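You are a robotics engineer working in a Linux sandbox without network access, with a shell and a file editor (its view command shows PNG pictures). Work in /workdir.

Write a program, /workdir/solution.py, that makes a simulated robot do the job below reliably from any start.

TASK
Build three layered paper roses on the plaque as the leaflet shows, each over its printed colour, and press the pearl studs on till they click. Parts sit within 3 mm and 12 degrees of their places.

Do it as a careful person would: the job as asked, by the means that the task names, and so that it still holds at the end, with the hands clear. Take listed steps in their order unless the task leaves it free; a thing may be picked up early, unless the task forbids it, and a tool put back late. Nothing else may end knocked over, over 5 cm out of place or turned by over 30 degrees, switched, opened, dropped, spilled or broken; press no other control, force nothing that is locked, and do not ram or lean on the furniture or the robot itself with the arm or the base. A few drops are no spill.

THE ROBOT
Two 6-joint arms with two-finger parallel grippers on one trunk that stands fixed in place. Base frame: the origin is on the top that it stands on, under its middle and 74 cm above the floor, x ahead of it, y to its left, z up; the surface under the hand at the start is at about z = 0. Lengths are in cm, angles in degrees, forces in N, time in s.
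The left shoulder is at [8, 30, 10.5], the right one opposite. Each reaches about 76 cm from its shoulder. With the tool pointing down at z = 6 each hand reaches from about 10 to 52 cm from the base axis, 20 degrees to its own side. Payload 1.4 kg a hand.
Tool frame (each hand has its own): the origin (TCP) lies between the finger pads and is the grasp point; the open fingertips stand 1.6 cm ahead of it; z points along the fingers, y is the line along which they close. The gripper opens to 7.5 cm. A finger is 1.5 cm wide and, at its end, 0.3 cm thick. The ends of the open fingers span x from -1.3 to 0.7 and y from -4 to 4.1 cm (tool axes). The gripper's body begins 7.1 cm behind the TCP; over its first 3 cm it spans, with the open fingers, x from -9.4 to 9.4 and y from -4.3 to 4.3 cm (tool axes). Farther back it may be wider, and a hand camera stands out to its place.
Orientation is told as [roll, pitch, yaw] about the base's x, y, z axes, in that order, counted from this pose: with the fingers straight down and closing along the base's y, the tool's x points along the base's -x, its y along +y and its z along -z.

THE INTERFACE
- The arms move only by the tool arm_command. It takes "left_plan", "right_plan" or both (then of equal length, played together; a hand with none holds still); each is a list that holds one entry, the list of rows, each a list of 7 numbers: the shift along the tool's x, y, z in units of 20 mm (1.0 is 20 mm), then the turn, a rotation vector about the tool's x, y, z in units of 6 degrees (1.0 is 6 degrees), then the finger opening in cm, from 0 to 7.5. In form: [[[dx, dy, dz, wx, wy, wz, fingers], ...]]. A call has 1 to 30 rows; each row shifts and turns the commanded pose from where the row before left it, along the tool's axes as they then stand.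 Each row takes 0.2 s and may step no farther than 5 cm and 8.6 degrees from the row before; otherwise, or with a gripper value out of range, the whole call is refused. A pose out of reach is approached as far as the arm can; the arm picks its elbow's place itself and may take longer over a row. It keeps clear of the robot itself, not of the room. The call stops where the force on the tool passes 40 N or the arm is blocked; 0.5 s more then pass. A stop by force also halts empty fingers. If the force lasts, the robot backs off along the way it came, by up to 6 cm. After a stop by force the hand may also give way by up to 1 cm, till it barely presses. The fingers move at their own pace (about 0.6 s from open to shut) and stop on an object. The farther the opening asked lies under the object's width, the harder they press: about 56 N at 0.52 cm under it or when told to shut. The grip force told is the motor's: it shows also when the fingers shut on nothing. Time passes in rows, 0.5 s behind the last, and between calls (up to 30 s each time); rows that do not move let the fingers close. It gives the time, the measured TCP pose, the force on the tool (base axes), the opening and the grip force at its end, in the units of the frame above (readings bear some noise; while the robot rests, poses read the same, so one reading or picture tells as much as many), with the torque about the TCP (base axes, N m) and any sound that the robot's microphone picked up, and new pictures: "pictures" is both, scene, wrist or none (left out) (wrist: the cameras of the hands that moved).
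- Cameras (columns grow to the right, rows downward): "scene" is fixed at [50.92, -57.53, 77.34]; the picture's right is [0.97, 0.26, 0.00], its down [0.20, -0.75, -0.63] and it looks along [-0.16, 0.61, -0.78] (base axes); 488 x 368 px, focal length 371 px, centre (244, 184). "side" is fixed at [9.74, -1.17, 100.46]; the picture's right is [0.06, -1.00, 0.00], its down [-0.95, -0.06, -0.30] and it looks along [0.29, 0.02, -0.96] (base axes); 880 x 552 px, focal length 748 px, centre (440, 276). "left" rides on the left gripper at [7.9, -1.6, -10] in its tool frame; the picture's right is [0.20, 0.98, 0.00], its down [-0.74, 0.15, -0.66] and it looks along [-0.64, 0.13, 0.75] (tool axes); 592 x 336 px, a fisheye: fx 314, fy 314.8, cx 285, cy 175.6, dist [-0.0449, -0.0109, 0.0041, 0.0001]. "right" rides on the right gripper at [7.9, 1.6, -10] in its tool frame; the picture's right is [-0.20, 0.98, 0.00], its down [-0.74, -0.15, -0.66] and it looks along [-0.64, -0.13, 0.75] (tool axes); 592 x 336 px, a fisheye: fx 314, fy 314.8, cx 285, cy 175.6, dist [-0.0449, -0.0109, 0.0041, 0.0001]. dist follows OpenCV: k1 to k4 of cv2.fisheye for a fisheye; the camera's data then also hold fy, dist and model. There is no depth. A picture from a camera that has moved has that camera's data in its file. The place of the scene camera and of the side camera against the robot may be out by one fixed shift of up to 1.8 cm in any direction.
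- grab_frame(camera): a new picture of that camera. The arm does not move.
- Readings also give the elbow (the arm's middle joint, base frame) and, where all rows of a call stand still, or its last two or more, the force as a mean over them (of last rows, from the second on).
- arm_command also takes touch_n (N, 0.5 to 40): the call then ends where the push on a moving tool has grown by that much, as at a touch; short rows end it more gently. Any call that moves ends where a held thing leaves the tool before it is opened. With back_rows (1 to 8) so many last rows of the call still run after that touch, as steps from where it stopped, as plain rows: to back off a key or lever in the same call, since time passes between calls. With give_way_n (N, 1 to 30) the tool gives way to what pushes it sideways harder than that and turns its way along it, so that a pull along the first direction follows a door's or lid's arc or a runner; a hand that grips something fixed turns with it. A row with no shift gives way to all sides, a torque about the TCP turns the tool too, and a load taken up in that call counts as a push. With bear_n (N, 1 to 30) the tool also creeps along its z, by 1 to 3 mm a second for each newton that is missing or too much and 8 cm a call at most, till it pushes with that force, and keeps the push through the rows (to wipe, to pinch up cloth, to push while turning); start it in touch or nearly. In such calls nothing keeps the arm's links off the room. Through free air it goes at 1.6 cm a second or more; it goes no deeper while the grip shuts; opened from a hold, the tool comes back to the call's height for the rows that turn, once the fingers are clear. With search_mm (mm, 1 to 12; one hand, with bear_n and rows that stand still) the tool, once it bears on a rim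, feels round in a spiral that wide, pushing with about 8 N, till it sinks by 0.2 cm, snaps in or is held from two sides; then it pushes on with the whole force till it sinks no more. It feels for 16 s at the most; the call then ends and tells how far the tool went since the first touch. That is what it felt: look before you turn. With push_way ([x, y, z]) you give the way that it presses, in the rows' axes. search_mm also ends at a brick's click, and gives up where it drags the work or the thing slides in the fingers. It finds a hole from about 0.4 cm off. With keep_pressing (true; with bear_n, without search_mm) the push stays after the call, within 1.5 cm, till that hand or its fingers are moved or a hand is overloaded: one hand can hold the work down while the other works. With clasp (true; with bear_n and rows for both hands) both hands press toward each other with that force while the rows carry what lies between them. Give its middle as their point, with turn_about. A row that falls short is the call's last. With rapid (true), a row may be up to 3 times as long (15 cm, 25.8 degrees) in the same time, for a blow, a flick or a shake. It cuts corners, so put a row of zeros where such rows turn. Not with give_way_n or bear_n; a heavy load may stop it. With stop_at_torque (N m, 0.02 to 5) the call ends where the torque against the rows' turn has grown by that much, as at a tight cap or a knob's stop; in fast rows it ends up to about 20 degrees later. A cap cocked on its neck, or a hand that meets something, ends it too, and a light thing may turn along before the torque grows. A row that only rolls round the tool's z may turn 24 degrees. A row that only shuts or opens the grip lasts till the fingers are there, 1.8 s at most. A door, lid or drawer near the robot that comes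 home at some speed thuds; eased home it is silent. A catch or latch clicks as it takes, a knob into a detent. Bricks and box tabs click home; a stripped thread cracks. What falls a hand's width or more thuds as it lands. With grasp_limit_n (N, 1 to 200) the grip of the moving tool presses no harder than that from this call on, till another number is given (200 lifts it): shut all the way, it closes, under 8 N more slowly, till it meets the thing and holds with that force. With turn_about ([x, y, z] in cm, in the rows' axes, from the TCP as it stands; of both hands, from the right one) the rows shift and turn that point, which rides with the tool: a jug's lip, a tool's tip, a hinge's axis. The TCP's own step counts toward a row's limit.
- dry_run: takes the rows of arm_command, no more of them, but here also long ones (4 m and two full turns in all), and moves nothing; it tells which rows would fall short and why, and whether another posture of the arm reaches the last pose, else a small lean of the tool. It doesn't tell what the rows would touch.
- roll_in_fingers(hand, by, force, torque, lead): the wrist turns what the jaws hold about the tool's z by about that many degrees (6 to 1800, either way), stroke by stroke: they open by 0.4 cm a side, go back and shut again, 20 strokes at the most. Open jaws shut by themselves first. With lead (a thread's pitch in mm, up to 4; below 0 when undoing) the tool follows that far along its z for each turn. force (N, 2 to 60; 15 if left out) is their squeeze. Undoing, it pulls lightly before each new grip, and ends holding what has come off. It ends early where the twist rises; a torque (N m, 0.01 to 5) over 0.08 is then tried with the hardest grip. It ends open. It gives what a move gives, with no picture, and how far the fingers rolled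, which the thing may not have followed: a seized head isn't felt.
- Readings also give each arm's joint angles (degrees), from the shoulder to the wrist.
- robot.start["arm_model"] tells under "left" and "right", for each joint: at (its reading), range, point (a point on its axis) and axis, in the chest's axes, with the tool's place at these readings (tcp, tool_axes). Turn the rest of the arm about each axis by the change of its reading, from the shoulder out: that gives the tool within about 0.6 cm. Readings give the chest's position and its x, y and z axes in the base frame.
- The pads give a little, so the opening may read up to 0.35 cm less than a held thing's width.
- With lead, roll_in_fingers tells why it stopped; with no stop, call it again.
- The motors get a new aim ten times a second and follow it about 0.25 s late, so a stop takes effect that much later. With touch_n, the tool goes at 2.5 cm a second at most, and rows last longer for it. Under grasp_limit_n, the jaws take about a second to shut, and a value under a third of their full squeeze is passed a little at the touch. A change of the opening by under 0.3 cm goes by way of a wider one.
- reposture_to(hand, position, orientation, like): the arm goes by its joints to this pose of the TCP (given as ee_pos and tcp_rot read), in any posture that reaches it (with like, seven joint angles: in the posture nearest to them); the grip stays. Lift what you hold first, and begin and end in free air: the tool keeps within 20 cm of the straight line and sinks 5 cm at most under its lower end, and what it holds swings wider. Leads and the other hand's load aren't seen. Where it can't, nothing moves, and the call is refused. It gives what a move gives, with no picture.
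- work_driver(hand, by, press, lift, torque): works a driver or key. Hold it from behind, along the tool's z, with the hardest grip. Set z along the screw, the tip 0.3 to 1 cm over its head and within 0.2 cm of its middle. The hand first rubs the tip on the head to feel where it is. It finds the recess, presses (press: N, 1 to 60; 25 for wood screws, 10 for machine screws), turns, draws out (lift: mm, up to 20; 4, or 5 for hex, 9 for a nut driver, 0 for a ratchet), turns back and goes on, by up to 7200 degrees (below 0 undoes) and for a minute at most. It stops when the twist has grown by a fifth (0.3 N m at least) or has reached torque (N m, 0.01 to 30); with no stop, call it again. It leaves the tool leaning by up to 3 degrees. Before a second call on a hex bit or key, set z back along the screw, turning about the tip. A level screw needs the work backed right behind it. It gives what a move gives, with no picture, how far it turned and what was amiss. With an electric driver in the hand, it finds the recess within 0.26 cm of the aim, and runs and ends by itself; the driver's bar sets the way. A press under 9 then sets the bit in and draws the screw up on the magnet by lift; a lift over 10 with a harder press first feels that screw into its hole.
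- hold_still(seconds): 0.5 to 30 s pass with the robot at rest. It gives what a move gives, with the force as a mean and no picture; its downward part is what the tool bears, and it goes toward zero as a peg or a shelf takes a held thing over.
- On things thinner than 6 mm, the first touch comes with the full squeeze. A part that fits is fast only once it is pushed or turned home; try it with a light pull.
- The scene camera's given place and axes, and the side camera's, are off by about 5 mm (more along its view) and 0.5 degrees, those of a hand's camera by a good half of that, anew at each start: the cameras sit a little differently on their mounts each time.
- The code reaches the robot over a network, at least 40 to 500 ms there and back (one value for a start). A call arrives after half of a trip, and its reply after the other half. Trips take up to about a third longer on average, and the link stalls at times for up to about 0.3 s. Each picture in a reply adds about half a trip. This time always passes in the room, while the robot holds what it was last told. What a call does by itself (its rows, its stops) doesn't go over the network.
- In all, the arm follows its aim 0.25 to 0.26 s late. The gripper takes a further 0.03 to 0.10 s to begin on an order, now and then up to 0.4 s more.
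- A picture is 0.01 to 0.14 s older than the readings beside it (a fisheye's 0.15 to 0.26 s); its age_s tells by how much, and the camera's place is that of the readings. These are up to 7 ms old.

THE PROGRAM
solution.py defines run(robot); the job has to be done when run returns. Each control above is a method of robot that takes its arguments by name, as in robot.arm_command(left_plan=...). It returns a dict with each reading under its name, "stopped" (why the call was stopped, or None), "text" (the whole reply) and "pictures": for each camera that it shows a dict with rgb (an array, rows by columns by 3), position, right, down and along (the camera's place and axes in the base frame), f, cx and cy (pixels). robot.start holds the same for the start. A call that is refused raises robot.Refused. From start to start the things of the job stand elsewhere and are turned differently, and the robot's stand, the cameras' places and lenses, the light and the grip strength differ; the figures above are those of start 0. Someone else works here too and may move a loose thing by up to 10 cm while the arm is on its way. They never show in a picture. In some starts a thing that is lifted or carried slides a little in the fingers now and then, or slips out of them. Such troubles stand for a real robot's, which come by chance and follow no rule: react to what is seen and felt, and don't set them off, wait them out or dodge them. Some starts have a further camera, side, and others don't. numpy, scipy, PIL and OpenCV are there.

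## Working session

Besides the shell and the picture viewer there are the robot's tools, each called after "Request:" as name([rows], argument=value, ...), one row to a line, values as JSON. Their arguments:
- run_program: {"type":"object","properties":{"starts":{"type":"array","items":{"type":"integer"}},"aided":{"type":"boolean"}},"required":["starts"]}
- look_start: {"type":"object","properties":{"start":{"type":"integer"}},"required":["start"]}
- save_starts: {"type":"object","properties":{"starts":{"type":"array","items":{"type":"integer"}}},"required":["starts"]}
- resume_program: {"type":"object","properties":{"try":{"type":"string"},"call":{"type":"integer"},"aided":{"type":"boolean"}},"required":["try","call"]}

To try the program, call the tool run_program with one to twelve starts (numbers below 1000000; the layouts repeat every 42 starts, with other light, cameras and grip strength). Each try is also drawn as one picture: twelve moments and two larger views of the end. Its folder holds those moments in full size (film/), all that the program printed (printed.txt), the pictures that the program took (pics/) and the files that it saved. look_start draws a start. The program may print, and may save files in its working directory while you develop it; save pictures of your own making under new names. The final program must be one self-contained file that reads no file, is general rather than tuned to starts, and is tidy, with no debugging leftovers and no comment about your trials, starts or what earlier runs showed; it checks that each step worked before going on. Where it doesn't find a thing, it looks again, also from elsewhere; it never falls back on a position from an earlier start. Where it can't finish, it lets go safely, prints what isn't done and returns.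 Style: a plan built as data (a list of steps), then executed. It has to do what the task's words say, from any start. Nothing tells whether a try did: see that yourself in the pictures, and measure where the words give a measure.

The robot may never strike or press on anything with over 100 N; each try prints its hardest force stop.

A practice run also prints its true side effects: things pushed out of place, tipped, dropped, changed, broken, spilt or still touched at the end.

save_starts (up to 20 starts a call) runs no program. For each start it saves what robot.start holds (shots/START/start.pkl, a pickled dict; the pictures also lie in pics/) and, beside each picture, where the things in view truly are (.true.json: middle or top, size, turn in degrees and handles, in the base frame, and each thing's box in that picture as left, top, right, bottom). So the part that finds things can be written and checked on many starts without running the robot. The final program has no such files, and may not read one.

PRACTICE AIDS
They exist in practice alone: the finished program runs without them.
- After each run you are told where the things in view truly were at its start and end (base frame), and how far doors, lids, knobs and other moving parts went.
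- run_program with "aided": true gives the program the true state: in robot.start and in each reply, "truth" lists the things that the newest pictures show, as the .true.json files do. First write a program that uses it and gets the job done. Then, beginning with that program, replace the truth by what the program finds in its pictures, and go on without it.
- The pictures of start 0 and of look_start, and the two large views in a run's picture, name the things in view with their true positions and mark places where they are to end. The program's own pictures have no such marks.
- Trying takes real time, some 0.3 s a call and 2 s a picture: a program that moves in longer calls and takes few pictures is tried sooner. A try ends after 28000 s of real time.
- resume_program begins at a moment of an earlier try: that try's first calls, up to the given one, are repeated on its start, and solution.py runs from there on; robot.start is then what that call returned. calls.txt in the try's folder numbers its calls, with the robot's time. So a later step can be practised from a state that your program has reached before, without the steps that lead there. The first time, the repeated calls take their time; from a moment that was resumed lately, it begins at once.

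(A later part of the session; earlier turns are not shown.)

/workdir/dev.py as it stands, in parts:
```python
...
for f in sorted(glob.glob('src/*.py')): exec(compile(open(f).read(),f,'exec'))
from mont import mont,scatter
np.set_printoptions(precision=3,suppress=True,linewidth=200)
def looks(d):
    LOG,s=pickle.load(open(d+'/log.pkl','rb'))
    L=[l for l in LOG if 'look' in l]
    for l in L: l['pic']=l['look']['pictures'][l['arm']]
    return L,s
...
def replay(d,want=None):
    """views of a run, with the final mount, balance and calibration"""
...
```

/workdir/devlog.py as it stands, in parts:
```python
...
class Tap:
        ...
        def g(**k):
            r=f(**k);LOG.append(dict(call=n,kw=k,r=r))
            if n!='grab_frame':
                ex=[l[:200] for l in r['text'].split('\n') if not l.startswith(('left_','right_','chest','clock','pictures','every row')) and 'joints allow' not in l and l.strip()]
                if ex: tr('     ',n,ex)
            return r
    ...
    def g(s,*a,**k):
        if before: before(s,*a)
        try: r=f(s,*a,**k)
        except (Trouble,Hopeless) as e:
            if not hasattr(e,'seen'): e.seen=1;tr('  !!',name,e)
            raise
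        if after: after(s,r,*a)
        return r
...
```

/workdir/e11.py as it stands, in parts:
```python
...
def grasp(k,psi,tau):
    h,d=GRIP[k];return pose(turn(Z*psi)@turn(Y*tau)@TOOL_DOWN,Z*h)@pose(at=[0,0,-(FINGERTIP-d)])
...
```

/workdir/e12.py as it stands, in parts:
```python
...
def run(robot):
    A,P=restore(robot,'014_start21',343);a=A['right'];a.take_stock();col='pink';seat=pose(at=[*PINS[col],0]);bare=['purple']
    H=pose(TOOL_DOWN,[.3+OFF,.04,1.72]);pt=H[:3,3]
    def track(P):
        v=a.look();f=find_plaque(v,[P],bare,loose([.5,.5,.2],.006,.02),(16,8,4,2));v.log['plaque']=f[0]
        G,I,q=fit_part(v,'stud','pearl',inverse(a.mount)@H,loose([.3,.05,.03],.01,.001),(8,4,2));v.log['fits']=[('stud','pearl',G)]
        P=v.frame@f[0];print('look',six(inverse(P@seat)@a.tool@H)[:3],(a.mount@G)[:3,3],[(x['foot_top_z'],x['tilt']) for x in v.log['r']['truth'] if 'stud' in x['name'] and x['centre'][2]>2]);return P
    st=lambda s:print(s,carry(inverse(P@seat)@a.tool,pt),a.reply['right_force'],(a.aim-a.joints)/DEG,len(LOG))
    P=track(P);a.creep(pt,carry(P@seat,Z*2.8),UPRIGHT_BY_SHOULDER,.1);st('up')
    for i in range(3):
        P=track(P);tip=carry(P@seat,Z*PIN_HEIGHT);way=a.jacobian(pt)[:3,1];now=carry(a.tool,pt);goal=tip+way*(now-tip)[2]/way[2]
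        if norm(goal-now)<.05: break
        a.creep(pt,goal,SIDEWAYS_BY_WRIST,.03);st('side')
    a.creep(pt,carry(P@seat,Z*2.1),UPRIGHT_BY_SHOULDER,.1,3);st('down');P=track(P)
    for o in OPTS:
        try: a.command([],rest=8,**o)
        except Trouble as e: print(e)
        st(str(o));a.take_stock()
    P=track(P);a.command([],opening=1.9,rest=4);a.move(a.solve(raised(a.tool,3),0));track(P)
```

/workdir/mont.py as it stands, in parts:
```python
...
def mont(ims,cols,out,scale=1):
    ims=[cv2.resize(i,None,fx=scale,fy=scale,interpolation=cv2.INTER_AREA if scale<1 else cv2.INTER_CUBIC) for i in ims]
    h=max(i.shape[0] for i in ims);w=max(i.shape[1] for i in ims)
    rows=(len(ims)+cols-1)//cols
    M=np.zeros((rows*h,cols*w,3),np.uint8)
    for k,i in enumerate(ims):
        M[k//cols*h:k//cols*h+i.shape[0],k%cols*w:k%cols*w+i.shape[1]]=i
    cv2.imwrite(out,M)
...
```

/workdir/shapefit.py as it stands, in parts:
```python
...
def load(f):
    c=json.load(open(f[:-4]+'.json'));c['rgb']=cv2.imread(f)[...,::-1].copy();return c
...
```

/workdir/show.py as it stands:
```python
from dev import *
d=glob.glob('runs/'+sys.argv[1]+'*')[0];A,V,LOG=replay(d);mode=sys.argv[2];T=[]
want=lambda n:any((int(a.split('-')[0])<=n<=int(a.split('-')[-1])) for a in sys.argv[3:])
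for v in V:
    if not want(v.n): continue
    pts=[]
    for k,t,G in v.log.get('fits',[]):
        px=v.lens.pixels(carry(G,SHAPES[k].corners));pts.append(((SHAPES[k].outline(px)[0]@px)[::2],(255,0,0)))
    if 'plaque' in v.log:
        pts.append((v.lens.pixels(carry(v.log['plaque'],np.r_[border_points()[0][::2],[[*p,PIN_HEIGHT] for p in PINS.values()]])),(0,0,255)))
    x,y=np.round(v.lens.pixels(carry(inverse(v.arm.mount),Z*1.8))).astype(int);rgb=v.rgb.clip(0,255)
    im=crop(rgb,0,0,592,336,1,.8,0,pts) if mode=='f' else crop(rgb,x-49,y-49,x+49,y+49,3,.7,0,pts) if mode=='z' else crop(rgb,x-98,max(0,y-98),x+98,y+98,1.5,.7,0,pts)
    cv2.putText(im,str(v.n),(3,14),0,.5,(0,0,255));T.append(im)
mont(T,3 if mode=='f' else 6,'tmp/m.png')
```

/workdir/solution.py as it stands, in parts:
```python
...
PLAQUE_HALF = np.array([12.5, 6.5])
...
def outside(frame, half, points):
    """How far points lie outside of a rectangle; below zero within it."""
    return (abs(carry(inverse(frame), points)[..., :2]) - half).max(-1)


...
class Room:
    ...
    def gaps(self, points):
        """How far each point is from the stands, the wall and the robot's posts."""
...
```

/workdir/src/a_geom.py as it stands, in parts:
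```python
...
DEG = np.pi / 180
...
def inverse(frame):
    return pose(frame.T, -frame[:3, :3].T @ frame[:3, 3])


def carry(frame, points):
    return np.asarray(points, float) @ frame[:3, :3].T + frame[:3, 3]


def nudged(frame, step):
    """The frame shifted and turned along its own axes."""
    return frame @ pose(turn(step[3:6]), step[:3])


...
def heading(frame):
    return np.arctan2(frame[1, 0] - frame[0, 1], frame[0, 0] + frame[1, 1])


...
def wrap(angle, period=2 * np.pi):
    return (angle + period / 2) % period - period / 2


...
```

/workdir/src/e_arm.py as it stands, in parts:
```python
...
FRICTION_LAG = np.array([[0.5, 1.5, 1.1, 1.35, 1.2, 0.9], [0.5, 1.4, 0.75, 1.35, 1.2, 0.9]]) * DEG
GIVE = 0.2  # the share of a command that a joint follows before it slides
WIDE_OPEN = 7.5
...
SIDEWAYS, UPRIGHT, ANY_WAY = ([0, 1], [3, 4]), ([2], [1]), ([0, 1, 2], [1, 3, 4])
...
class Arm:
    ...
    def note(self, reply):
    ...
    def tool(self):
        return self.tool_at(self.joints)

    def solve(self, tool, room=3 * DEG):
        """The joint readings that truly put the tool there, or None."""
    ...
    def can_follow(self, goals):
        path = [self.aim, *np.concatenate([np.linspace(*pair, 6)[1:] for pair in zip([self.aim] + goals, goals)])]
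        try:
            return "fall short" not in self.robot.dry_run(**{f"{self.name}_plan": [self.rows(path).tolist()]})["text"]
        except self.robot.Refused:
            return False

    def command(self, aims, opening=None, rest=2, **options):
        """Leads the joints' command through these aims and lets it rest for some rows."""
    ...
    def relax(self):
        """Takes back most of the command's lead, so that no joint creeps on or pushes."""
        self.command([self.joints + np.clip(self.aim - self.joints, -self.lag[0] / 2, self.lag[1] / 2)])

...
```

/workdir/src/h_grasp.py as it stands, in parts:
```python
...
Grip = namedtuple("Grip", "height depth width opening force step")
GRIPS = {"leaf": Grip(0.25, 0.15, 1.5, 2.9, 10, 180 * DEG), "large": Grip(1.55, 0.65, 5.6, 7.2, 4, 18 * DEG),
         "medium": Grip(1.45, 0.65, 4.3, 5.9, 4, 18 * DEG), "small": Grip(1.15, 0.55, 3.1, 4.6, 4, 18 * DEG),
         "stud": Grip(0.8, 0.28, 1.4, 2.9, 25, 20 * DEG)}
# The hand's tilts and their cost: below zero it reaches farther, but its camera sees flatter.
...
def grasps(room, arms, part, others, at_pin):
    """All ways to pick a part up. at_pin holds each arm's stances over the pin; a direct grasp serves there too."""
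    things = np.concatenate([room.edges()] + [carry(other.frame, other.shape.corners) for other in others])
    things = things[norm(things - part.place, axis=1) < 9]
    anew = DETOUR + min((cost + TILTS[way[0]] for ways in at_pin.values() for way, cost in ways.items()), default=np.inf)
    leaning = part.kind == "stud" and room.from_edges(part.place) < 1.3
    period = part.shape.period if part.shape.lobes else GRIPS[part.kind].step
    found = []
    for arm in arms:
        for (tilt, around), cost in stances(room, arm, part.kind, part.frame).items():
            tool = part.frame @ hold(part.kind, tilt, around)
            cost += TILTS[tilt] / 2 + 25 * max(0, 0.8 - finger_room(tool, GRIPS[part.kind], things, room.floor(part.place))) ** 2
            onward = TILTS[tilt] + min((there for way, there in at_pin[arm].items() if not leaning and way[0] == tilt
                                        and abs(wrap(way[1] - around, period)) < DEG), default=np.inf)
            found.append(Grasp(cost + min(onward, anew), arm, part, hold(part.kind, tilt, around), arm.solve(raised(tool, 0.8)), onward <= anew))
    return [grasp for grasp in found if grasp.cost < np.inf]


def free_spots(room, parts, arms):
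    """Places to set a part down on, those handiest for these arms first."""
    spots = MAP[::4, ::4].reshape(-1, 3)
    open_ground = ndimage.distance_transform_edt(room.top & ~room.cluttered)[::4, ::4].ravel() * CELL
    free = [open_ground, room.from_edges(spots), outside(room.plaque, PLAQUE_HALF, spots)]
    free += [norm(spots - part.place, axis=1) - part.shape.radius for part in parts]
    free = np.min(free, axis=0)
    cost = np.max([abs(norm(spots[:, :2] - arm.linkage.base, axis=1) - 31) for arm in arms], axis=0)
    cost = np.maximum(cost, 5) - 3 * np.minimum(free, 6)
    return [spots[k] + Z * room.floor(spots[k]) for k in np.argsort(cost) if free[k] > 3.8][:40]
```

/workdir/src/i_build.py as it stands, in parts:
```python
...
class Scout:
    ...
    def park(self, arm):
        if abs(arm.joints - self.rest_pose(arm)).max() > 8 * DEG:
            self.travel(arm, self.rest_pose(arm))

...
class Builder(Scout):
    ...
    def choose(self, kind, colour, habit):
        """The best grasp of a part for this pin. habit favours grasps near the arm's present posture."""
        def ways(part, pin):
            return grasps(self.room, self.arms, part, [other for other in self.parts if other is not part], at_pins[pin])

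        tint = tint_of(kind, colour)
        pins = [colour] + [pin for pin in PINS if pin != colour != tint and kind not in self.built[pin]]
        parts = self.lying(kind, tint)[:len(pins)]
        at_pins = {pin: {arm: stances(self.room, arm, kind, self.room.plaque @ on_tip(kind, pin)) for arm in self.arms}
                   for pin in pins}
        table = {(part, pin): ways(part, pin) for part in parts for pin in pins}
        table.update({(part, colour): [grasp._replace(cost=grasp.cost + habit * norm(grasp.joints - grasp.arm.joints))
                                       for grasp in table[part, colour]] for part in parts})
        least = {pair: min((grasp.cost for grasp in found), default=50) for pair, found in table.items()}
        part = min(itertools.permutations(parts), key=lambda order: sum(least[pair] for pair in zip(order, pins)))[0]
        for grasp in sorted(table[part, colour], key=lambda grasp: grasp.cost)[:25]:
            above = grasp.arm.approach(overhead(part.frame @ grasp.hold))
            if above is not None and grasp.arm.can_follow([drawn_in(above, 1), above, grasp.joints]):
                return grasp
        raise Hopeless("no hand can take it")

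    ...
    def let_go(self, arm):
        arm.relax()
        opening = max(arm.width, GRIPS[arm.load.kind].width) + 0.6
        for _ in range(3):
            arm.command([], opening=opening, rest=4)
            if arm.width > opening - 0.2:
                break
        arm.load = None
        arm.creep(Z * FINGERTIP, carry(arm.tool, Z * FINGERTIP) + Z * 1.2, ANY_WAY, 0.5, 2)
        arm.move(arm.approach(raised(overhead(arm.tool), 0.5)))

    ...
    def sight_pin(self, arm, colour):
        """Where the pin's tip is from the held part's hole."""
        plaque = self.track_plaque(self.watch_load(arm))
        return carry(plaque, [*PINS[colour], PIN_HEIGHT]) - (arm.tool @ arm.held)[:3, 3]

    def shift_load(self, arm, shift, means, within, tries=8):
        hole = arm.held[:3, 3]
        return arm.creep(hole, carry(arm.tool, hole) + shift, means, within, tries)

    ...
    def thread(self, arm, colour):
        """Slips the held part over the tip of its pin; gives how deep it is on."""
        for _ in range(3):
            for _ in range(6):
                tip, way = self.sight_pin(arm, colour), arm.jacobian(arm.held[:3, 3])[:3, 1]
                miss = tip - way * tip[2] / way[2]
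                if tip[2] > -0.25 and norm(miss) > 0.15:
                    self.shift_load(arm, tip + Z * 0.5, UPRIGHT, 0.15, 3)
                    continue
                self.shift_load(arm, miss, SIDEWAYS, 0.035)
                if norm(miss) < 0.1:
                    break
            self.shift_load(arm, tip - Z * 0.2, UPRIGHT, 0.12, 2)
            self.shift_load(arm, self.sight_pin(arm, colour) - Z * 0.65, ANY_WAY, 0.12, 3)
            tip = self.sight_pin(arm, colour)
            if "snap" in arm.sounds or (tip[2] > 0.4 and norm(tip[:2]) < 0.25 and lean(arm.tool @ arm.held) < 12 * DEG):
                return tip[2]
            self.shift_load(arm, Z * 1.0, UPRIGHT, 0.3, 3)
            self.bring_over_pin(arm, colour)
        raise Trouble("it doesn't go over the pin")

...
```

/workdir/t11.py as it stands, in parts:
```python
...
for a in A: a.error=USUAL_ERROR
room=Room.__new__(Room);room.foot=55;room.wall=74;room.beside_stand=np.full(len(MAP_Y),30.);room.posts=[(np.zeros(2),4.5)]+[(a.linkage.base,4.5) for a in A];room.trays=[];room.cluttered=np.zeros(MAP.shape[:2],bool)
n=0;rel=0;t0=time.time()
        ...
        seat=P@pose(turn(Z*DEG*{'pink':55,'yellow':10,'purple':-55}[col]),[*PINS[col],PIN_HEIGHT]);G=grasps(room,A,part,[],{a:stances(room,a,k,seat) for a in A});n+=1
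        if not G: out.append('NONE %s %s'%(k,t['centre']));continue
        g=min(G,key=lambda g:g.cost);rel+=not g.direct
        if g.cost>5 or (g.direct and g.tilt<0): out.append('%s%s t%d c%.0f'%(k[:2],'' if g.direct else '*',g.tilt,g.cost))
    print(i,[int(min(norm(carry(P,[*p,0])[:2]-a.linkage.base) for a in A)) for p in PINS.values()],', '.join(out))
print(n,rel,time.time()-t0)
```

Request:
run_program(starts=[0,4,21], aided=true)

```text
start 0: the program ran to its end; ended at 774 s after 594 calls; force stops 0; side effects: none; picture: runs/019_start0/film.png
truly, at the start (base frame, cm): rose plaque middle [37.6, 10.8, 2.0], turned -14.0 degrees; paper leaf pair middle [28.2, 27.6, 0.8], turned 4.0 degrees; large pink petal layer middle [37.7, 39.2, 1.2], turned -80.0 degrees; medium pink petal layer middle [49.9, -27.3, 1.2], turned -95.0 degrees; small pink petal layer middle [43.6, -2.5, 0.6], turned 124.0 degrees; paper leaf pair middle [37.5, 28.3, 0.8], turned 4.0 degrees; large yellow petal layer middle [46.0, 35.0, 1.2], turned 167.0 degrees; medium yellow petal layer middle [40.7, -22.7, 1.2], turned -125.0 degrees; small yellow petal layer middle [50.2, -4.2, 0.6], turned 95.0 degrees; paper leaf pair middle [46.9, 28.9, 0.8], turned 4.0 degrees; large purple petal layer middle [20.2, 35.1, 1.0], turned 148.0 degrees; medium purple petal layer middle [14.8, -0.6, 0.8], turned -128.0 degrees; small purple petal layer middle [57.9, -23.3, 0.6], turned 126.0 degrees; pearl stud middle [17.2, 11.0, 0.7], turned 103.0 degrees; pearl stud middle [40.4, -33.4, 0.7], turned 51.0 degrees; pearl stud middle [44.3, -34.3, 0.7], turned 125.0 degrees
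truly, at the end (base frame, cm): rose plaque middle [37.6, 10.8, 2.0], turned -14.0 degrees; paper leaf pair middle [38.1, 12.6, 2.0], turned -5.0 degrees; large pink petal layer middle [30.0, 12.4, 2.9], turned -49.0 degrees; medium pink petal layer middle [30.0, 12.4, 3.3], turned -157.0 degrees; small pink petal layer middle [29.9, 12.4, 3.6], turned -53.0 degrees; paper leaf pair middle [45.1, 8.5, 2.0], turned -70.0 degrees; large yellow petal layer middle [38.1, 12.6, 2.9], turned 93.0 degrees; medium yellow petal layer middle [23.9, -0.2, 0.8], turned -69.0 degrees; small yellow petal layer middle [50.2, -4.2, 0.6], turned 95.0 degrees; paper leaf pair middle [30.0, 12.4, 2.0], turned 41.0 degrees; large purple petal layer middle [45.1, 8.5, 2.9], turned -51.0 degrees; medium purple petal layer middle [14.8, -0.6, 0.8], turned -128.0 degrees; small purple petal layer middle [57.9, -23.3, 0.6], turned 126.0 degrees; pearl stud middle [17.2, 11.0, 0.7], turned 103.0 degrees; pearl stud middle [30.0, 12.4, 4.2], turned 19.0 degrees; pearl stud middle [44.3, -34.3, 0.7], turned 125.0 degrees
Not done: mount medium yellow: no hand can take it
Not done: mount medium purple: no hand can take it
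Not done: mount small yellow: the part below it is missing
Not done: mount small purple: the part below it is missing
Not done: mount stud yellow: the part below it is missing
Not done: mount stud purple: the part below it is missing
lepi+0 leye-1 lepu-1 lapi+0 laye-1 lapu+0 mepi+1 smpi-1 stpi+3 cpu 46 pics 129

start 4: the program ran to its end; ended at 783 s after 687 calls; force stops 0; side effects: none; picture: runs/019_start4/film.png
truly, at the start (base frame, cm): rose plaque middle [34.8, -24.4, 2.0], turned -87.0 degrees; paper leaf pair middle [27.6, 7.5, 0.8], turned -142.0 degrees; large pink petal layer middle [37.4, -4.4, 1.2], turned -106.0 degrees; medium pink petal layer middle [12.8, -46.2, 0.8], turned 168.0 degrees; small pink petal layer middle [17.9, -36.5, 0.6], turned 107.0 degrees; paper leaf pair middle [15.2, -23.0, 0.4], turned 152.0 degrees; large yellow petal layer middle [12.4, -10.7, 0.8], turned 94.0 degrees; medium yellow petal layer middle [47.6, -24.6, 0.8], turned 15.0 degrees; small yellow petal layer middle [26.0, -67.2, 0.6], turned -100.0 degrees; paper leaf pair middle [48.7, -12.9, 0.4], turned 13.0 degrees; large purple petal layer middle [49.7, 12.6, 0.9], turned 24.0 degrees; medium purple petal layer middle [26.3, -57.2, 1.2], turned -76.0 degrees; small purple petal layer middle [33.1, -55.5, 1.0], turned -161.0 degrees; pearl stud middle [27.7, -62.6, 0.7], turned 84.0 degrees; pearl stud middle [24.2, -16.3, 0.7], turned -132.0 degrees; pearl stud middle [51.5, -19.3, 0.7], turned -82.0 degrees
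truly, at the end (base frame, cm): rose plaque middle [34.8, -24.4, 2.0], turned -87.0 degrees; paper leaf pair middle [10.1, -0.7, 0.4], turned -76.0 degrees; large pink petal layer middle [34.0, -16.6, 2.9], turned 21.0 degrees; medium pink petal layer middle [34.0, -16.6, 3.3], turned -159.0 degrees; small pink petal layer middle [34.1, -16.6, 3.6], turned 92.0 degrees; paper leaf pair middle [36.6, -24.3, 2.0], turned 102.0 degrees; large yellow petal layer middle [36.6, -24.3, 2.9], turned 21.0 degrees; medium yellow petal layer middle [36.6, -24.3, 3.3], turned -15.0 degrees; small yellow petal layer middle [36.6, -24.3, 3.6], turned -52.0 degrees; paper leaf pair middle [34.0, -16.6, 2.0], turned -33.0 degrees; large purple petal layer middle [49.7, 12.6, 0.9], turned 24.0 degrees; medium purple petal layer middle [26.3, -57.2, 1.2], turned -76.0 degrees; small purple petal layer middle [33.1, -55.5, 1.0], turned -161.0 degrees; pearl stud middle [36.6, -24.3, 4.2], turned 144.0 degrees; pearl stud middle [34.0, -16.6, 4.2], turned -130.0 degrees; pearl stud middle [51.5, -19.3, 0.7], turned -82.0 degrees
Not done: mount leaf purple: it didn't get on its pin
Not done: mount large purple: the part below it is missing
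Not done: mount medium purple: the part below it is missing
Not done: mount small purple: the part below it is missing
Not done: mount stud purple: the part below it is missing
lepi-1 leye-1 lapi+0 laye+0 mepi+0 meye+0 smpi+0 smye-1 stpi-3 stye+1 cpu 49 pics 165

start 21: the program ran to its end; ended at 877 s after 699 calls; force stops 0; side effects: none; picture: runs/019_start21/film.png
truly, at the start (base frame, cm): rose plaque middle [19.7, 5.3, 2.0], turned 93.0 degrees; paper leaf pair middle [47.6, 43.4, 0.4], turned -175.0 degrees; large pink petal layer middle [17.5, 24.6, 0.8], turned 61.0 degrees; medium pink petal layer middle [49.0, -5.1, 0.8], turned -177.0 degrees; small pink petal layer middle [38.4, -15.1, 1.0], turned 77.0 degrees; paper leaf pair middle [38.7, 34.0, 0.8], turned -110.0 degrees; large yellow petal layer middle [43.7, 12.9, 0.8], turned 59.0 degrees; medium yellow petal layer middle [33.9, -3.2, 0.8], turned 106.0 degrees; small yellow petal layer middle [41.5, -26.5, 1.0], turned 36.0 degrees; paper leaf pair middle [49.2, 3.4, 0.4], turned 145.0 degrees; large purple petal layer middle [32.9, 7.2, 0.8], turned -94.0 degrees; medium purple petal layer middle [12.9, -21.9, 0.8], turned -144.0 degrees; small purple petal layer middle [20.6, -11.9, 0.6], turned 172.0 degrees; pearl stud middle [29.5, -33.7, 0.7], turned 84.0 degrees; pearl stud middle [35.9, -33.0, 0.7], turned -132.0 degrees; pearl stud middle [35.7, 15.5, 0.7], turned 86.0 degrees
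truly, at the end (base frame, cm): rose plaque middle [19.7, 5.2, 2.0], turned 94.0 degrees; paper leaf pair middle [20.6, -2.5, 2.0], turned 148.0 degrees; large pink petal layer middle [20.6, -2.5, 2.9], turned -86.0 degrees; medium pink petal layer middle [20.6, -2.5, 3.3], turned 94.0 degrees; small pink petal layer middle [20.6, -2.5, 3.6], turned 108.0 degrees; paper leaf pair middle [19.6, 13.1, 2.0], turned -141.0 degrees; large yellow petal layer middle [17.9, 5.1, 2.9], turned 59.0 degrees; medium yellow petal layer middle [17.9, 5.1, 3.3], turned 153.0 degrees; small yellow petal layer middle [17.9, 5.1, 3.6], turned 18.0 degrees; paper leaf pair middle [17.9, 5.1, 2.0], turned 104.0 degrees; large purple petal layer middle [19.6, 13.1, 2.9], turned -86.0 degrees; medium purple petal layer middle [19.6, 13.1, 3.3], turned -123.0 degrees; small purple petal layer middle [19.6, 13.1, 3.6], turned -16.0 degrees; pearl stud middle [17.9, 5.1, 4.2], turned 154.0 degrees; pearl stud middle [20.6, -2.5, 4.2], turned -70.0 degrees; pearl stud middle [19.6, 13.1, 4.2], turned 59.0 degrees
purple medium: the right arm stopped: out of reach; trying again
lepi+0 leye+1 lepu+1 lapi+0 laye+1 lapu+0 mepi+0 meye+1 mepu+0 smpi+1 smye+29 smpu+1 stpi-4 stye+0 stpu-5 cpu 57 pics 183
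```

```bash
cd /workdir; sed -n '/MOUNT medium yellow/,/MOUNT medium purple/p' runs/019_start0/trace.txt | cut -c1-210 | head -14; echo; sed -n '/MOUNT leaf purple/,/MOUNT large pink/p' runs/019_start4/trace.txt | grep -v held | cut -c1-200 | head -14; echo; sed -n '/MOUNT small yellow/,/MOUNT small purple/p' runs/019_start21/trace.txt | cut -c1-200; grep -B4 '!!' runs/019_start21/trace.txt | cut -c1-220
```

```text
#419 MOUNT medium yellow
#420   choose right cost 3.2 tilt 0 spin -4 direct 0 [ 41.22 -22.22   0.40] lean 0
#424   choose right cost 3.3 tilt 10 spin -8 direct 0 [ 41.24 -22.42   0.41] lean 1
#434     held [-0.25  0.02  2.25] lean 0 z 0.43 0.98 4.25
#436     held [-0.25  0.02  2.25] lean 10 z 6.65 1.0 4.25
#439     held [-0.25  0.02  2.25] lean 6 z 6.50 1.0 4.25
#446   set down [ 24.00   0.00   0.00]
#447       dry_run ['left hand would fall short: row 4, 5, 6, 7, 8, 9, 10, 11, 12, 13, 14, 15 (row 4: the arm would meet the other arm; short by 5.8 cm and 14.0 degrees; no clear posture reaches the last pose f
#448       dry_run ['left hand would fall short: row 4, 5, 6, 7, 8, 9, 10, 11, 12, 13, 14, 15 (row 4: the arm would meet the other arm; short by 6.9 cm and 19.0 degrees; no clear posture reaches the last pose f
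#449       dry_run ['left hand would fall short: row 4, 5, 6, 7, 8, 9, 10, 11, 12, 13, 14, 15 (row 4: the arm would meet the other arm; short by 5.3 cm and 9.0 degrees; no clear posture reaches the last pose fr
#450       dry_run ['left hand would fall short: row 4, 5, 6, 7, 8, 9, 10, 11, 12, 13, 14, 15 (row 4: the arm would meet the other arm; short by 5.5 cm and 11.0 degrees; no clear posture reaches the last pose f
#451       dry_run ['left hand would fall short: row 4, 5, 6, 7, 8, 9, 10, 11, 12, 13, 14, 15 (row 4: the arm would meet the other arm; short by 5.6 cm and 7.0 degrees; no clear posture reaches the last pose fr
#452       dry_run ['left hand would fall short: row 4, 5, 6, 7, 8, 9, 10, 11, 12, 13, 14, 15 (row 4: the arm would meet the other arm; short by 8.0 cm and 24.0 degrees; no clear posture reaches the last pose f
#453       dry_run ['left hand would fall short: row 4, 5, 6, 7, 8, 9, 10, 11, 12, 13, 14, 15 (row 4: the arm would meet the other arm; short by 5.6 cm and 6.0 degrees; no clear posture reaches the last pose fr

#145 MOUNT leaf purple
#146   choose left cost 8.8 tilt 10 spin -82 direct 0 [ 27.40   7.90   0.35] lean 0
#152       dry_run ['right hand would fall short: row 5, 6, 7, 8, 9, 10, 11, 12, 13, 14, 15 (row 5: the arm would meet the other arm; short by 6.6 cm and 12.0 degrees; no clear posture reaches the las
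#153   choose left cost 13.3 tilt 10 spin -82 direct 0 [ 27.48   8.05   0.41] lean 1
#172   set down [ 10.00   0.00   0.00]
#173       dry_run ['right hand would fall short: row 5, 6, 7, 8, 9, 10, 11, 12, 13, 14, 15 (row 5: the arm would meet the other arm; short by 9.0 cm and 24.0 degrees; no clear posture reaches the las
#174       dry_run ['right hand would fall short: row 5, 6, 7, 8, 9, 10, 11, 12, 13, 14, 15 (row 5: the arm would meet the other arm; short by 9.7 cm and 26.0 degrees; no clear posture reaches the las
#175       dry_run ['right hand would fall short: row 5, 6, 7, 8, 9, 10, 11, 12, 13, 14, 15 (row 5: the arm would meet the other arm; short by 8.3 cm and 22.0 degrees; no clear posture reaches the las
#176   choose left cost 3.4 tilt 10 spin 5 direct 0 [ 10.00   0.00   0.00] lean 0
#180   choose left cost 3.8 tilt 10 spin 5 direct 0 [10.03 -0.15 -0.02] lean 0
#202   set down [ 10.00   0.00   0.00]
#203       dry_run ['right hand would fall short: row 5, 6, 7, 8, 9, 10, 11, 12, 13, 14, 15 (row 5: the arm would meet the other arm; short by 8.2 cm and 22.0 degrees; no clear posture reaches the las
#204       dry_run ['right hand would fall short: row 5, 6, 7, 8, 9, 10, 11, 12, 13, 14, 15 (row 5: the arm would meet the other arm; short by 8.8 cm and 23.0 degrees; no clear posture reaches the las
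#205       dry_run ['right hand would fall short: row 5, 6, 7, 8, 9, 10, 11, 12, 13, 14, 15 (row 5: the arm would meet the other arm; short by 7.8 cm and 20.0 degrees; no clear posture reaches the las

#489 MOUNT small yellow
#490   choose right cost 0.4 tilt 0 spin 60 direct 1 [ 41.81 -27.00   0.39] lean 0
#494   choose right cost 0.6 tilt 0 spin 60 direct 1 [ 41.76 -27.20   0.39] lean 1
#500     held [ 0.03 -0.02  2.14] lean 1 z 0.20 0.96 3.07
#502     held [ 0.03 -0.02  2.14] lean 1 z 6.31 0.93 3.07
#505     held [ 0.03 -0.02  2.14] lean 1 z 6.92 0.92 3.07
#505       tip [ 0.51 -2.47 -2.85] sd [ 0.07  0.01  0.03] true [ 2.24 -1.04  2.90] [-4.2, -10.4, -3.4]
#509   over [ 71  34  73  77   3  21]
#510     held [ 0.03 -0.02  2.14] lean 0 z 4.58 0.47 3.07
#510       tip [ 0.12  0.06 -0.50] sd [ 0.09  0.01  0.03] true [ 0.05  0.22  0.60] [-0.3, -1.5, 0.8]
#514     held [ 0.03 -0.02  2.14] lean 0 z 4.53 0.49 3.07
#514       tip [-0.03 -0.05 -0.48] sd [ 0.09  0.01  0.02] true [-0.00  0.01  0.50] [0.1, 0.2, 0.5]
#517     held [ 0.03 -0.02  2.14] lean 1 z 3.69 0.16 3.07
#517       tip [-0.06 -0.17  0.35] sd [ 0.09  0.01  0.02] true [ 0.07 -0.06 -0.30] [-1.5, -4.2, 1.6]
#520     held [ 0.03 -0.02  2.14] lean 1 z 3.42 0.22 3.07
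#520       tip [-0.04 -0.13  0.62] sd [ 0.09  0.01  0.02] true [-0.00  0.01 -0.60] [-0.9, 0.0, 1.7]
#525   =>  None (array([-0.00,  0.01, -0.00]), 0, 29)
#525 MOUNT small purple
#384     held [-0.61 -0.04  2.22] lean 2 z 0.09 0.98 4.26
#386     held [-0.61 -0.04  2.22] lean 2 z 6.29 1.0 4.26
#389     held [-0.61 -0.04  2.22] lean 7 z 6.24 0.99 4.26
#393       arm_command ["right hand out of reach, approached as far as the arm can: row 1 (row 1: the arm would meet the robot's body; short by 0.6 cm and 2.0 degrees)"]
#394   !! move the right arm stopped: out of reach
```

```bash
cd /workdir && cat > t10.py <<'E'
from dev import *
A,V,LOG=replay('runs/019_start21',lambda n:489<n<=525)
for v in V:
    t=[t for t in v.truth if 'small yellow' in t['name']][0]
    print(v.n,t['yaw'],[round(wrap(heading(v.frame@G)/DEG-t['yaw'],72)) for k,c,G in v.log.get('fits',[]) if (k,c)==('small','yellow')],end='; ')
E
python t10.py; rm tmp/m.png; python show.py 019_start21 m 490-525
```

```text
493 37.0 [-1]; 496 37.0 [-1]; 500 37.0 [-1]; 502 37.0 [0]; 505 58.0 [0]; 510 58.0 [0]; 514 58.0 [0]; 517 58.0 [1]; 520 58.0 [1]; 525 14.0 []; 
```

View /workdir/tmp/m.png

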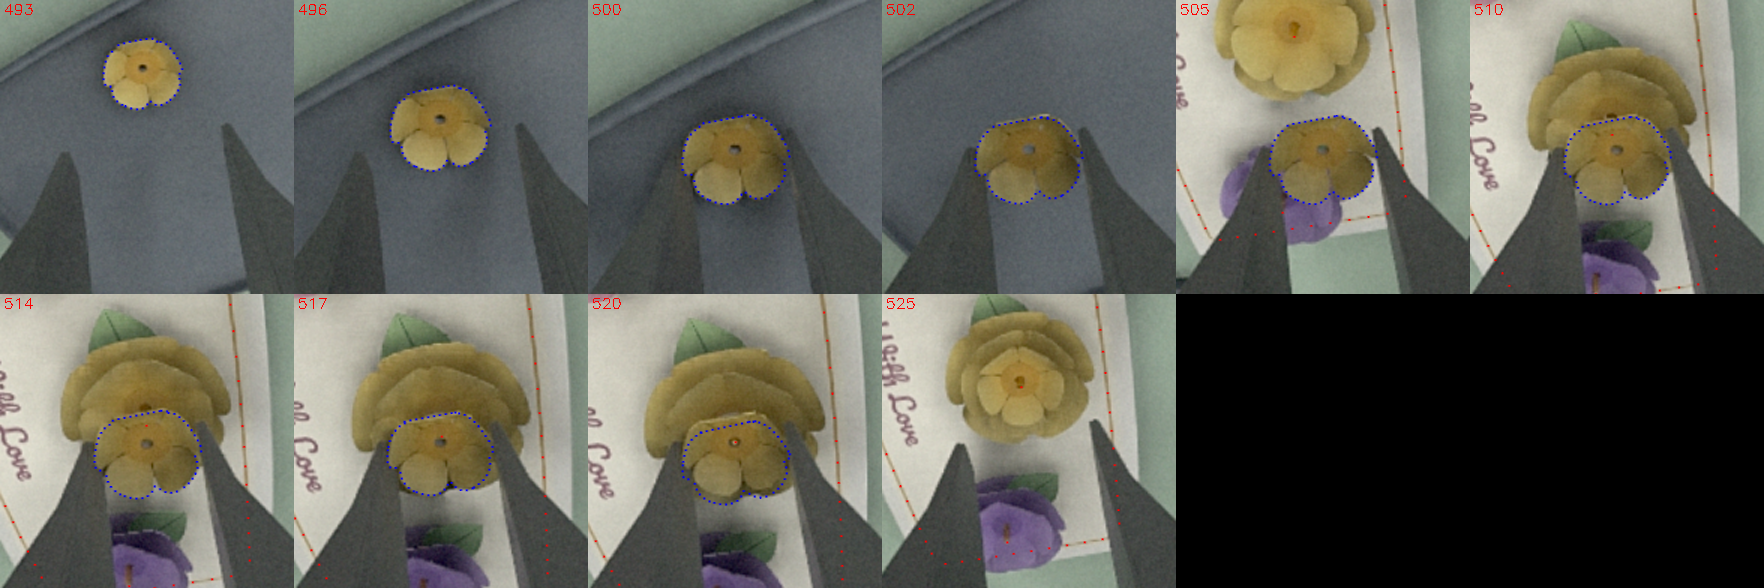

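```bash
cd /workdir && cat > t10.py <<'E'
from dev import *
np.set_printoptions(precision=2)
A,V,LOG=replay('runs/019_start21',lambda n:n==520)
a=A['right'];a.note(LOG[518]['r']);T0=a.tool
for n in range(519,525):
    l=LOG[n-1]
    if 'right_ee_pos' in l['r']: a.note(l['r']);print(n,carry(inverse(T0)@a.tool,Z*1.6)-Z*1.6,a.width,l['r']['right_force'],len(l['kw']['right_plan'][0]))
E
python t10.py; for d in runs/019_*; do grep -B1 -h '=>' $d/trace.txt | grep tip | cut -c5-100; done | awk 'NR<=34' ; grep -h pressed runs/019*/trace.txt | tr '\n' ' '
```

```text
519 [-0. -0.  0.] 3.07 [-0.9, 0.0, 1.7] 3
521 [ 0.03  0.03 -0.02] 3.07 [-0.9, -0.9, 0.9] 3
522 [ 0.11  0.22 -0.07] 3.75 [-1.5, -2.3, -0.9] 4
523 [ 0.28  0.26 -1.01] 3.75 [1.4, 4.6, -0.9] 4
524 [ 0.31  0.23 -3.87] 3.75 [-0.4, -0.1, -3.3] 4
       tip [ 0.00 -0.04  0.82] sd [ 0.01  0.01  0.01] true [ 0.12  0.03 -0.75] [4.3, -0.9, -1.6]
       tip [ 0.03 -0.02  0.57] sd [ 0.02  0.01  0.02] true [-0.03 -0.05 -0.55] [-1.9, 1.8, 1.6]
       tip [-0.01  0.00  0.89] sd [ 0.02  0.02  0.03] true [-0.00 -0.08 -0.75] [-0.9, 1.0, 0.4]
       tip [-0.07  0.01  0.55] sd [ 0.01  0.01  0.02] true [ 0.06 -0.02 -0.50] [5.2, -4.6, -0.3]
       tip [ 0.02 -0.01  0.67] sd [ 0.03  0.01  0.03] true [-0.01  0.06 -0.60] [4.0, -2.5, 1.7]
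       tip [-0.02 -0.01  0.72] sd [ 0.02  0.01  0.03] true [ 0.02 -0.03 -0.70] [-3.3, 3.1, 1.2]
       tip [-0.01  0.06  1.12] sd [ 0.01  0.01  0.02] true [-0.03 -0.01 -0.95] [5.3, 6.1, 1.2]
       tip [ 0.06 -0.03  0.69] sd [ 0.01  0.01  0.02] true [ 0.01  0.11 -0.70] [-2.7, -3.5, 0.4]
      tip [-0.04  0.01  0.91] sd [ 0.01  0.01  0.01] true [-0.01  0.03 -0.85] [2.1, -3.3, 0.1]
       tip [-0.02  0.08  0.68] sd [ 0.01  0.01  0.02] true [ 0.02  0.10 -0.55] [-0.2, 0.2, 1.9]
       tip [-0.01  0.00  0.64] sd [ 0.01  0.02  0.03] true [-0.08  0.05 -0.65] [0.3, 1.4, 2.3]
       tip [ 0.02  0.03  0.56] sd [ 0.03  0.02  0.03] true [-0.10  0.09 -0.50] [-0.2, 1.1, 1.4]
       tip [ 0.04 -0.02  0.70] sd [ 0.01  0.01  0.02] true [ 0.06  0.08 -0.70] [-0.6, 1.4, 2.1]
       tip [-0.04 -0.01  0.78] sd [ 0.01  0.01  0.02] true [ 0.05  0.08 -0.60] [0.3, -0.8, -0.1]
       tip [-0.07 -0.06  0.57] sd [ 0.01  0.01  0.02] true [-0.04 -0.09 -0.55] [-0.4, 1.0, 3.0]
       tip [-0.02  0.09  0.75] sd [ 0.10  0.01  0.03] true [-0.10  0.11 -0.55] [-2.0, -3.7, 0.3]
       tip [-0.02  0.06  0.60] sd [ 0.01  0.01  0.02] true [-0.01  0.09 -0.45] [-2.9, -2.6, 0.4]
       tip [-0.01  0.07  0.78] sd [ 0.01  0.01  0.02] true [-0.02  0.03 -0.80] [-0.9, -0.2, 0.4]
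       tip [-0.04 -0.13  0.62] sd [ 0.09  0.01  0.02] true [-0.00  0.01 -0.60] [-0.9, 0.0, 1.7]
       tip [-0.04  0.02  0.62] sd [ 0.03  0.02  0.03] true [-0.01 -0.00 -0.60] [-2.2, -5.1, 0.8]
       tip [-0.03  0.01  0.72] sd [ 0.01  0.01  0.02] true [-0.01  0.03 -0.65] [-1.1, -0.5, 1.8]
       tip [ 0.02  0.02  1.03] sd [ 0.02  0.01  0.02] true [-0.10  0.03 -0.85] [-1.5, -0.3, 2.6]
       tip [ 0.04  0.03  0.61] sd [ 0.01  0.01  0.02] true [-0.02  0.03 -0.60] [-1.1, 0.0, 1.7]
       tip [-0.01 -0.02  0.62] sd [ 0.01  0.01  0.01] true [-0.00  0.01 -0.50] [-1.7, -0.8, 1.2]
       tip [-0.02 -0.04  0.67] sd [ 0.01  0.01  0.02] true [-0.03  0.01 -0.55] [-0.1, 0.1, 2.4]
       tip [-0.01  0.03  0.79] sd [ 0.01  0.01  0.01] true [-0.01  0.00 -0.75] [0.8, 0.3, -0.3]
       tip [ 0.05 -0.01  0.60] sd [ 0.01  0.01  0.02] true [-0.02  0.03 -0.50] [-4.6, -1.4, 0.5]
       tip [ 0.09  0.01  0.62] sd [ 0.02  0.01  0.01] true [-0.07 -0.07 -0.60] [0.2, -0.5, 2.9]
#586   pressed [-6.0, -9.3, -0.5] #601   pressed [-0.8, -2.9, 3.4] #642   pressed [-2.4, -4.1, 3.5] #692   pressed [-2.1, 0.7, 3.1] #641   pressed [-0.1, 0.6, 3.7] #680   pressed [-4.0, -0.9, 6.4] 
```

```bash
cd /workdir && cat > t10.py <<'E'
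from dev import *
from mont import scatter as sc
D=[]
for d in glob.glob('runs/019_start[04]'):
    A,V,LOG=replay(d,lambda n:0)
    for a in A.values():
        s=pickle.load(open(d+'/log.pkl','rb'))[1];a.note(s);T=a.linkage.tool(a.joints);aim=a.joints
        for l in LOG:
            if l['call']=='arm_command' and a.name+'_plan' in l['kw']:
                for r in l['kw'][a.name+'_plan'][0]: T=nudged(T,np.array(r[:6])*np.repeat([2,6*DEG],3))
                q0,aim0,w0=a.joints,aim,a.width;a.note(l['r']);aim=a.linkage.solve(T)
                D.append(np.array([aim0-q0,aim-aim0,a.joints-q0,aim-a.joints,np.full(6,(a.width-w0)*DEG)])/DEG)
D=np.array(D);still=abs(D[:,1]).max(1)<1e-3;small=(abs(D[:,1]).max(1)<3)&~still;T=[]
for j in range(5):
    o=small&(abs(D[:,1,j])<.01)
    T.append(sc([(D[still&(D[:,4,0]>.3),0,j],D[still&(D[:,4,0]>.3),2,j]),(D[still&(D[:,4,0]<.3),0,j],D[still&(D[:,4,0]<.3),2,j]),(D[o,0,j],D[o,2,j])],'j%d move vs lead, no cmd'%j,330,260,(-2,2),(-.5,.5)))
for j in range(5):
    o=small&(abs(D[:,1,j])>.01);back=D[:,0,j]*D[:,1,j]<0
    T.append(sc([((D[:,0,j]+D[:,1,j])[o&b],D[o&b,2,j]) for b in (back&(D[:,1,j]>0),back&(D[:,1,j]<0),~back)],'j%d move vs new lead'%j,330,260,(-3,3),(-1.2,1.2)))
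mont(T,5,'tmp/m.png')
E
rm tmp/m.png; sed -i 's/^from mont import mont,scatter/from mont import mont/' dev.py; python t10.py
```

```text
(no output)
```

View /workdir/tmp/m.png

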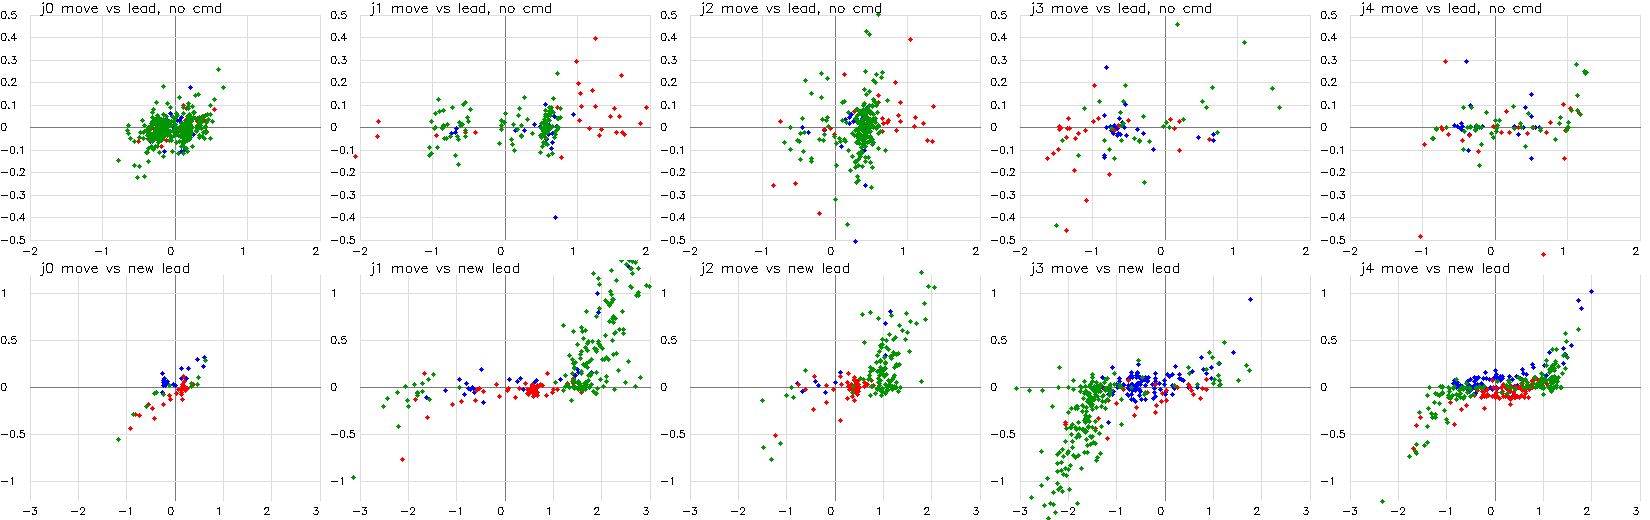

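```bash
cd /workdir && python - <<'E'
def sub(f,*pairs):
    s=open(f).read()
    for a,b in zip(pairs[::2],pairs[1::2]):
        assert a in s,a
        s=s.replace(a,b)
    open(f,'w').write(s)
open('sub.py','w').write('''def sub(f,*pairs):
    s=open(f).read()
    for a,b in zip(pairs[::2],pairs[1::2]):
        assert a in s,a
        s=s.replace(a,b)
    open(f,'w').write(s)
def between(f,a,b,new):
    s=open(f).read();i=s.index(a);j=s.index(b,i) if b else len(s)
    open(f,'w').write(s[:i]+new+s[j:])
''')
sub('src/e_arm.py','''        """Takes back most of the command's lead, so that no joint creeps on or pushes."""
        self.command([self.joints + np.clip(self.aim - self.joints, -self.lag[0] / 2, self.lag[1] / 2)])''','''        """Takes back the command's lead, so that no joint creeps on or pushes."""
        self.command([self.joints + 0.2 * np.clip(self.aim - self.joints, -self.lag[0], self.lag[1])])''',"GIVE = 0.2 ","GIVE = 0.12 ")
sub('src/h_grasp.py','"small": Grip(1.15, 0.55,','"small": Grip(1.2, 0.44,','"stud": Grip(0.8, 0.28,','"stud": Grip(0.85, 0.25,',
'if not leaning and way[0] == tilt','if not leaning and way[0] == tilt and -20 <= tilt <= 10',
"outside(room.plaque, PLAQUE_HALF, spots)]","outside(room.plaque, PLAQUE_HALF, spots), room.gaps(spots) - 5]")
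sub('src/i_build.py','''            if above is not None and grasp.arm.can_follow(''','''            self.park(grasp.arm.partner)
            if above is not None and grasp.arm.can_follow(''',
"        opening = max(arm.width, GRIPS[arm.load.kind].width) + 0.6\n","        opening = arm.width + 0.5\n","arm.width > opening - 0.2","arm.width > opening - 0.15",
'''            self.shift_load(arm, tip - Z * 0.2, UPRIGHT, 0.12, 2)
            self.shift_load(arm, self.sight_pin(arm, colour) - Z * 0.65, ANY_WAY, 0.12, 3)''','''            self.shift_load(arm, tip - Z * 0.2, UPRIGHT, 0.15, 2)
            self.shift_load(arm, self.sight_pin(arm, colour) - Z * 0.62, ANY_WAY, 0.1, 3)''')
sub('t11.py',"room.posts=[(np.zeros(2),4.5)]+[(a.linkage.base,4.5) for a in A]","room.bases=[a.linkage.base for a in A]","if g.cost>5 or (g.direct and g.tilt<0)","if g.cost>6.5","    print(i,[int","    if out: print(i,[int","'NONE %s %s'%(k,t['centre'])","'NONE %s %s %s'%(k,t['centre'],t['yaw'])")
E
export OMP_NUM_THREADS=1 OPENBLAS_NUM_THREADS=1; python t11.py 0 > tmp/a.txt & python t11.py 1 > tmp/b.txt; wait; cat tmp/a.txt tmp/b.txt;cat src/*.py devlog.py > solution.py
```

```text
12 [20, 25, 29] NONE leaf [58.7, 52.0, 0.4] 110.0
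Traceback (most recent call last):
  File "/workdir/t11.py", line 18, in <module>
    if g.cost>6.5: out.append('%s%s t%d c%.0f'%(k[:2],'' if g.direct else '*',g.tilt,g.cost))
                                                                              ^^^^^^
AttributeError: 'Grasp' object has no attribute 'tilt'
Traceback (most recent call last):
  File "/workdir/t11.py", line 18, in <module>
    if g.cost>6.5: out.append('%s%s t%d c%.0f'%(k[:2],'' if g.direct else '*',g.tilt,g.cost))
                                                                              ^^^^^^
AttributeError: 'Grasp' object has no attribute 'tilt'
```

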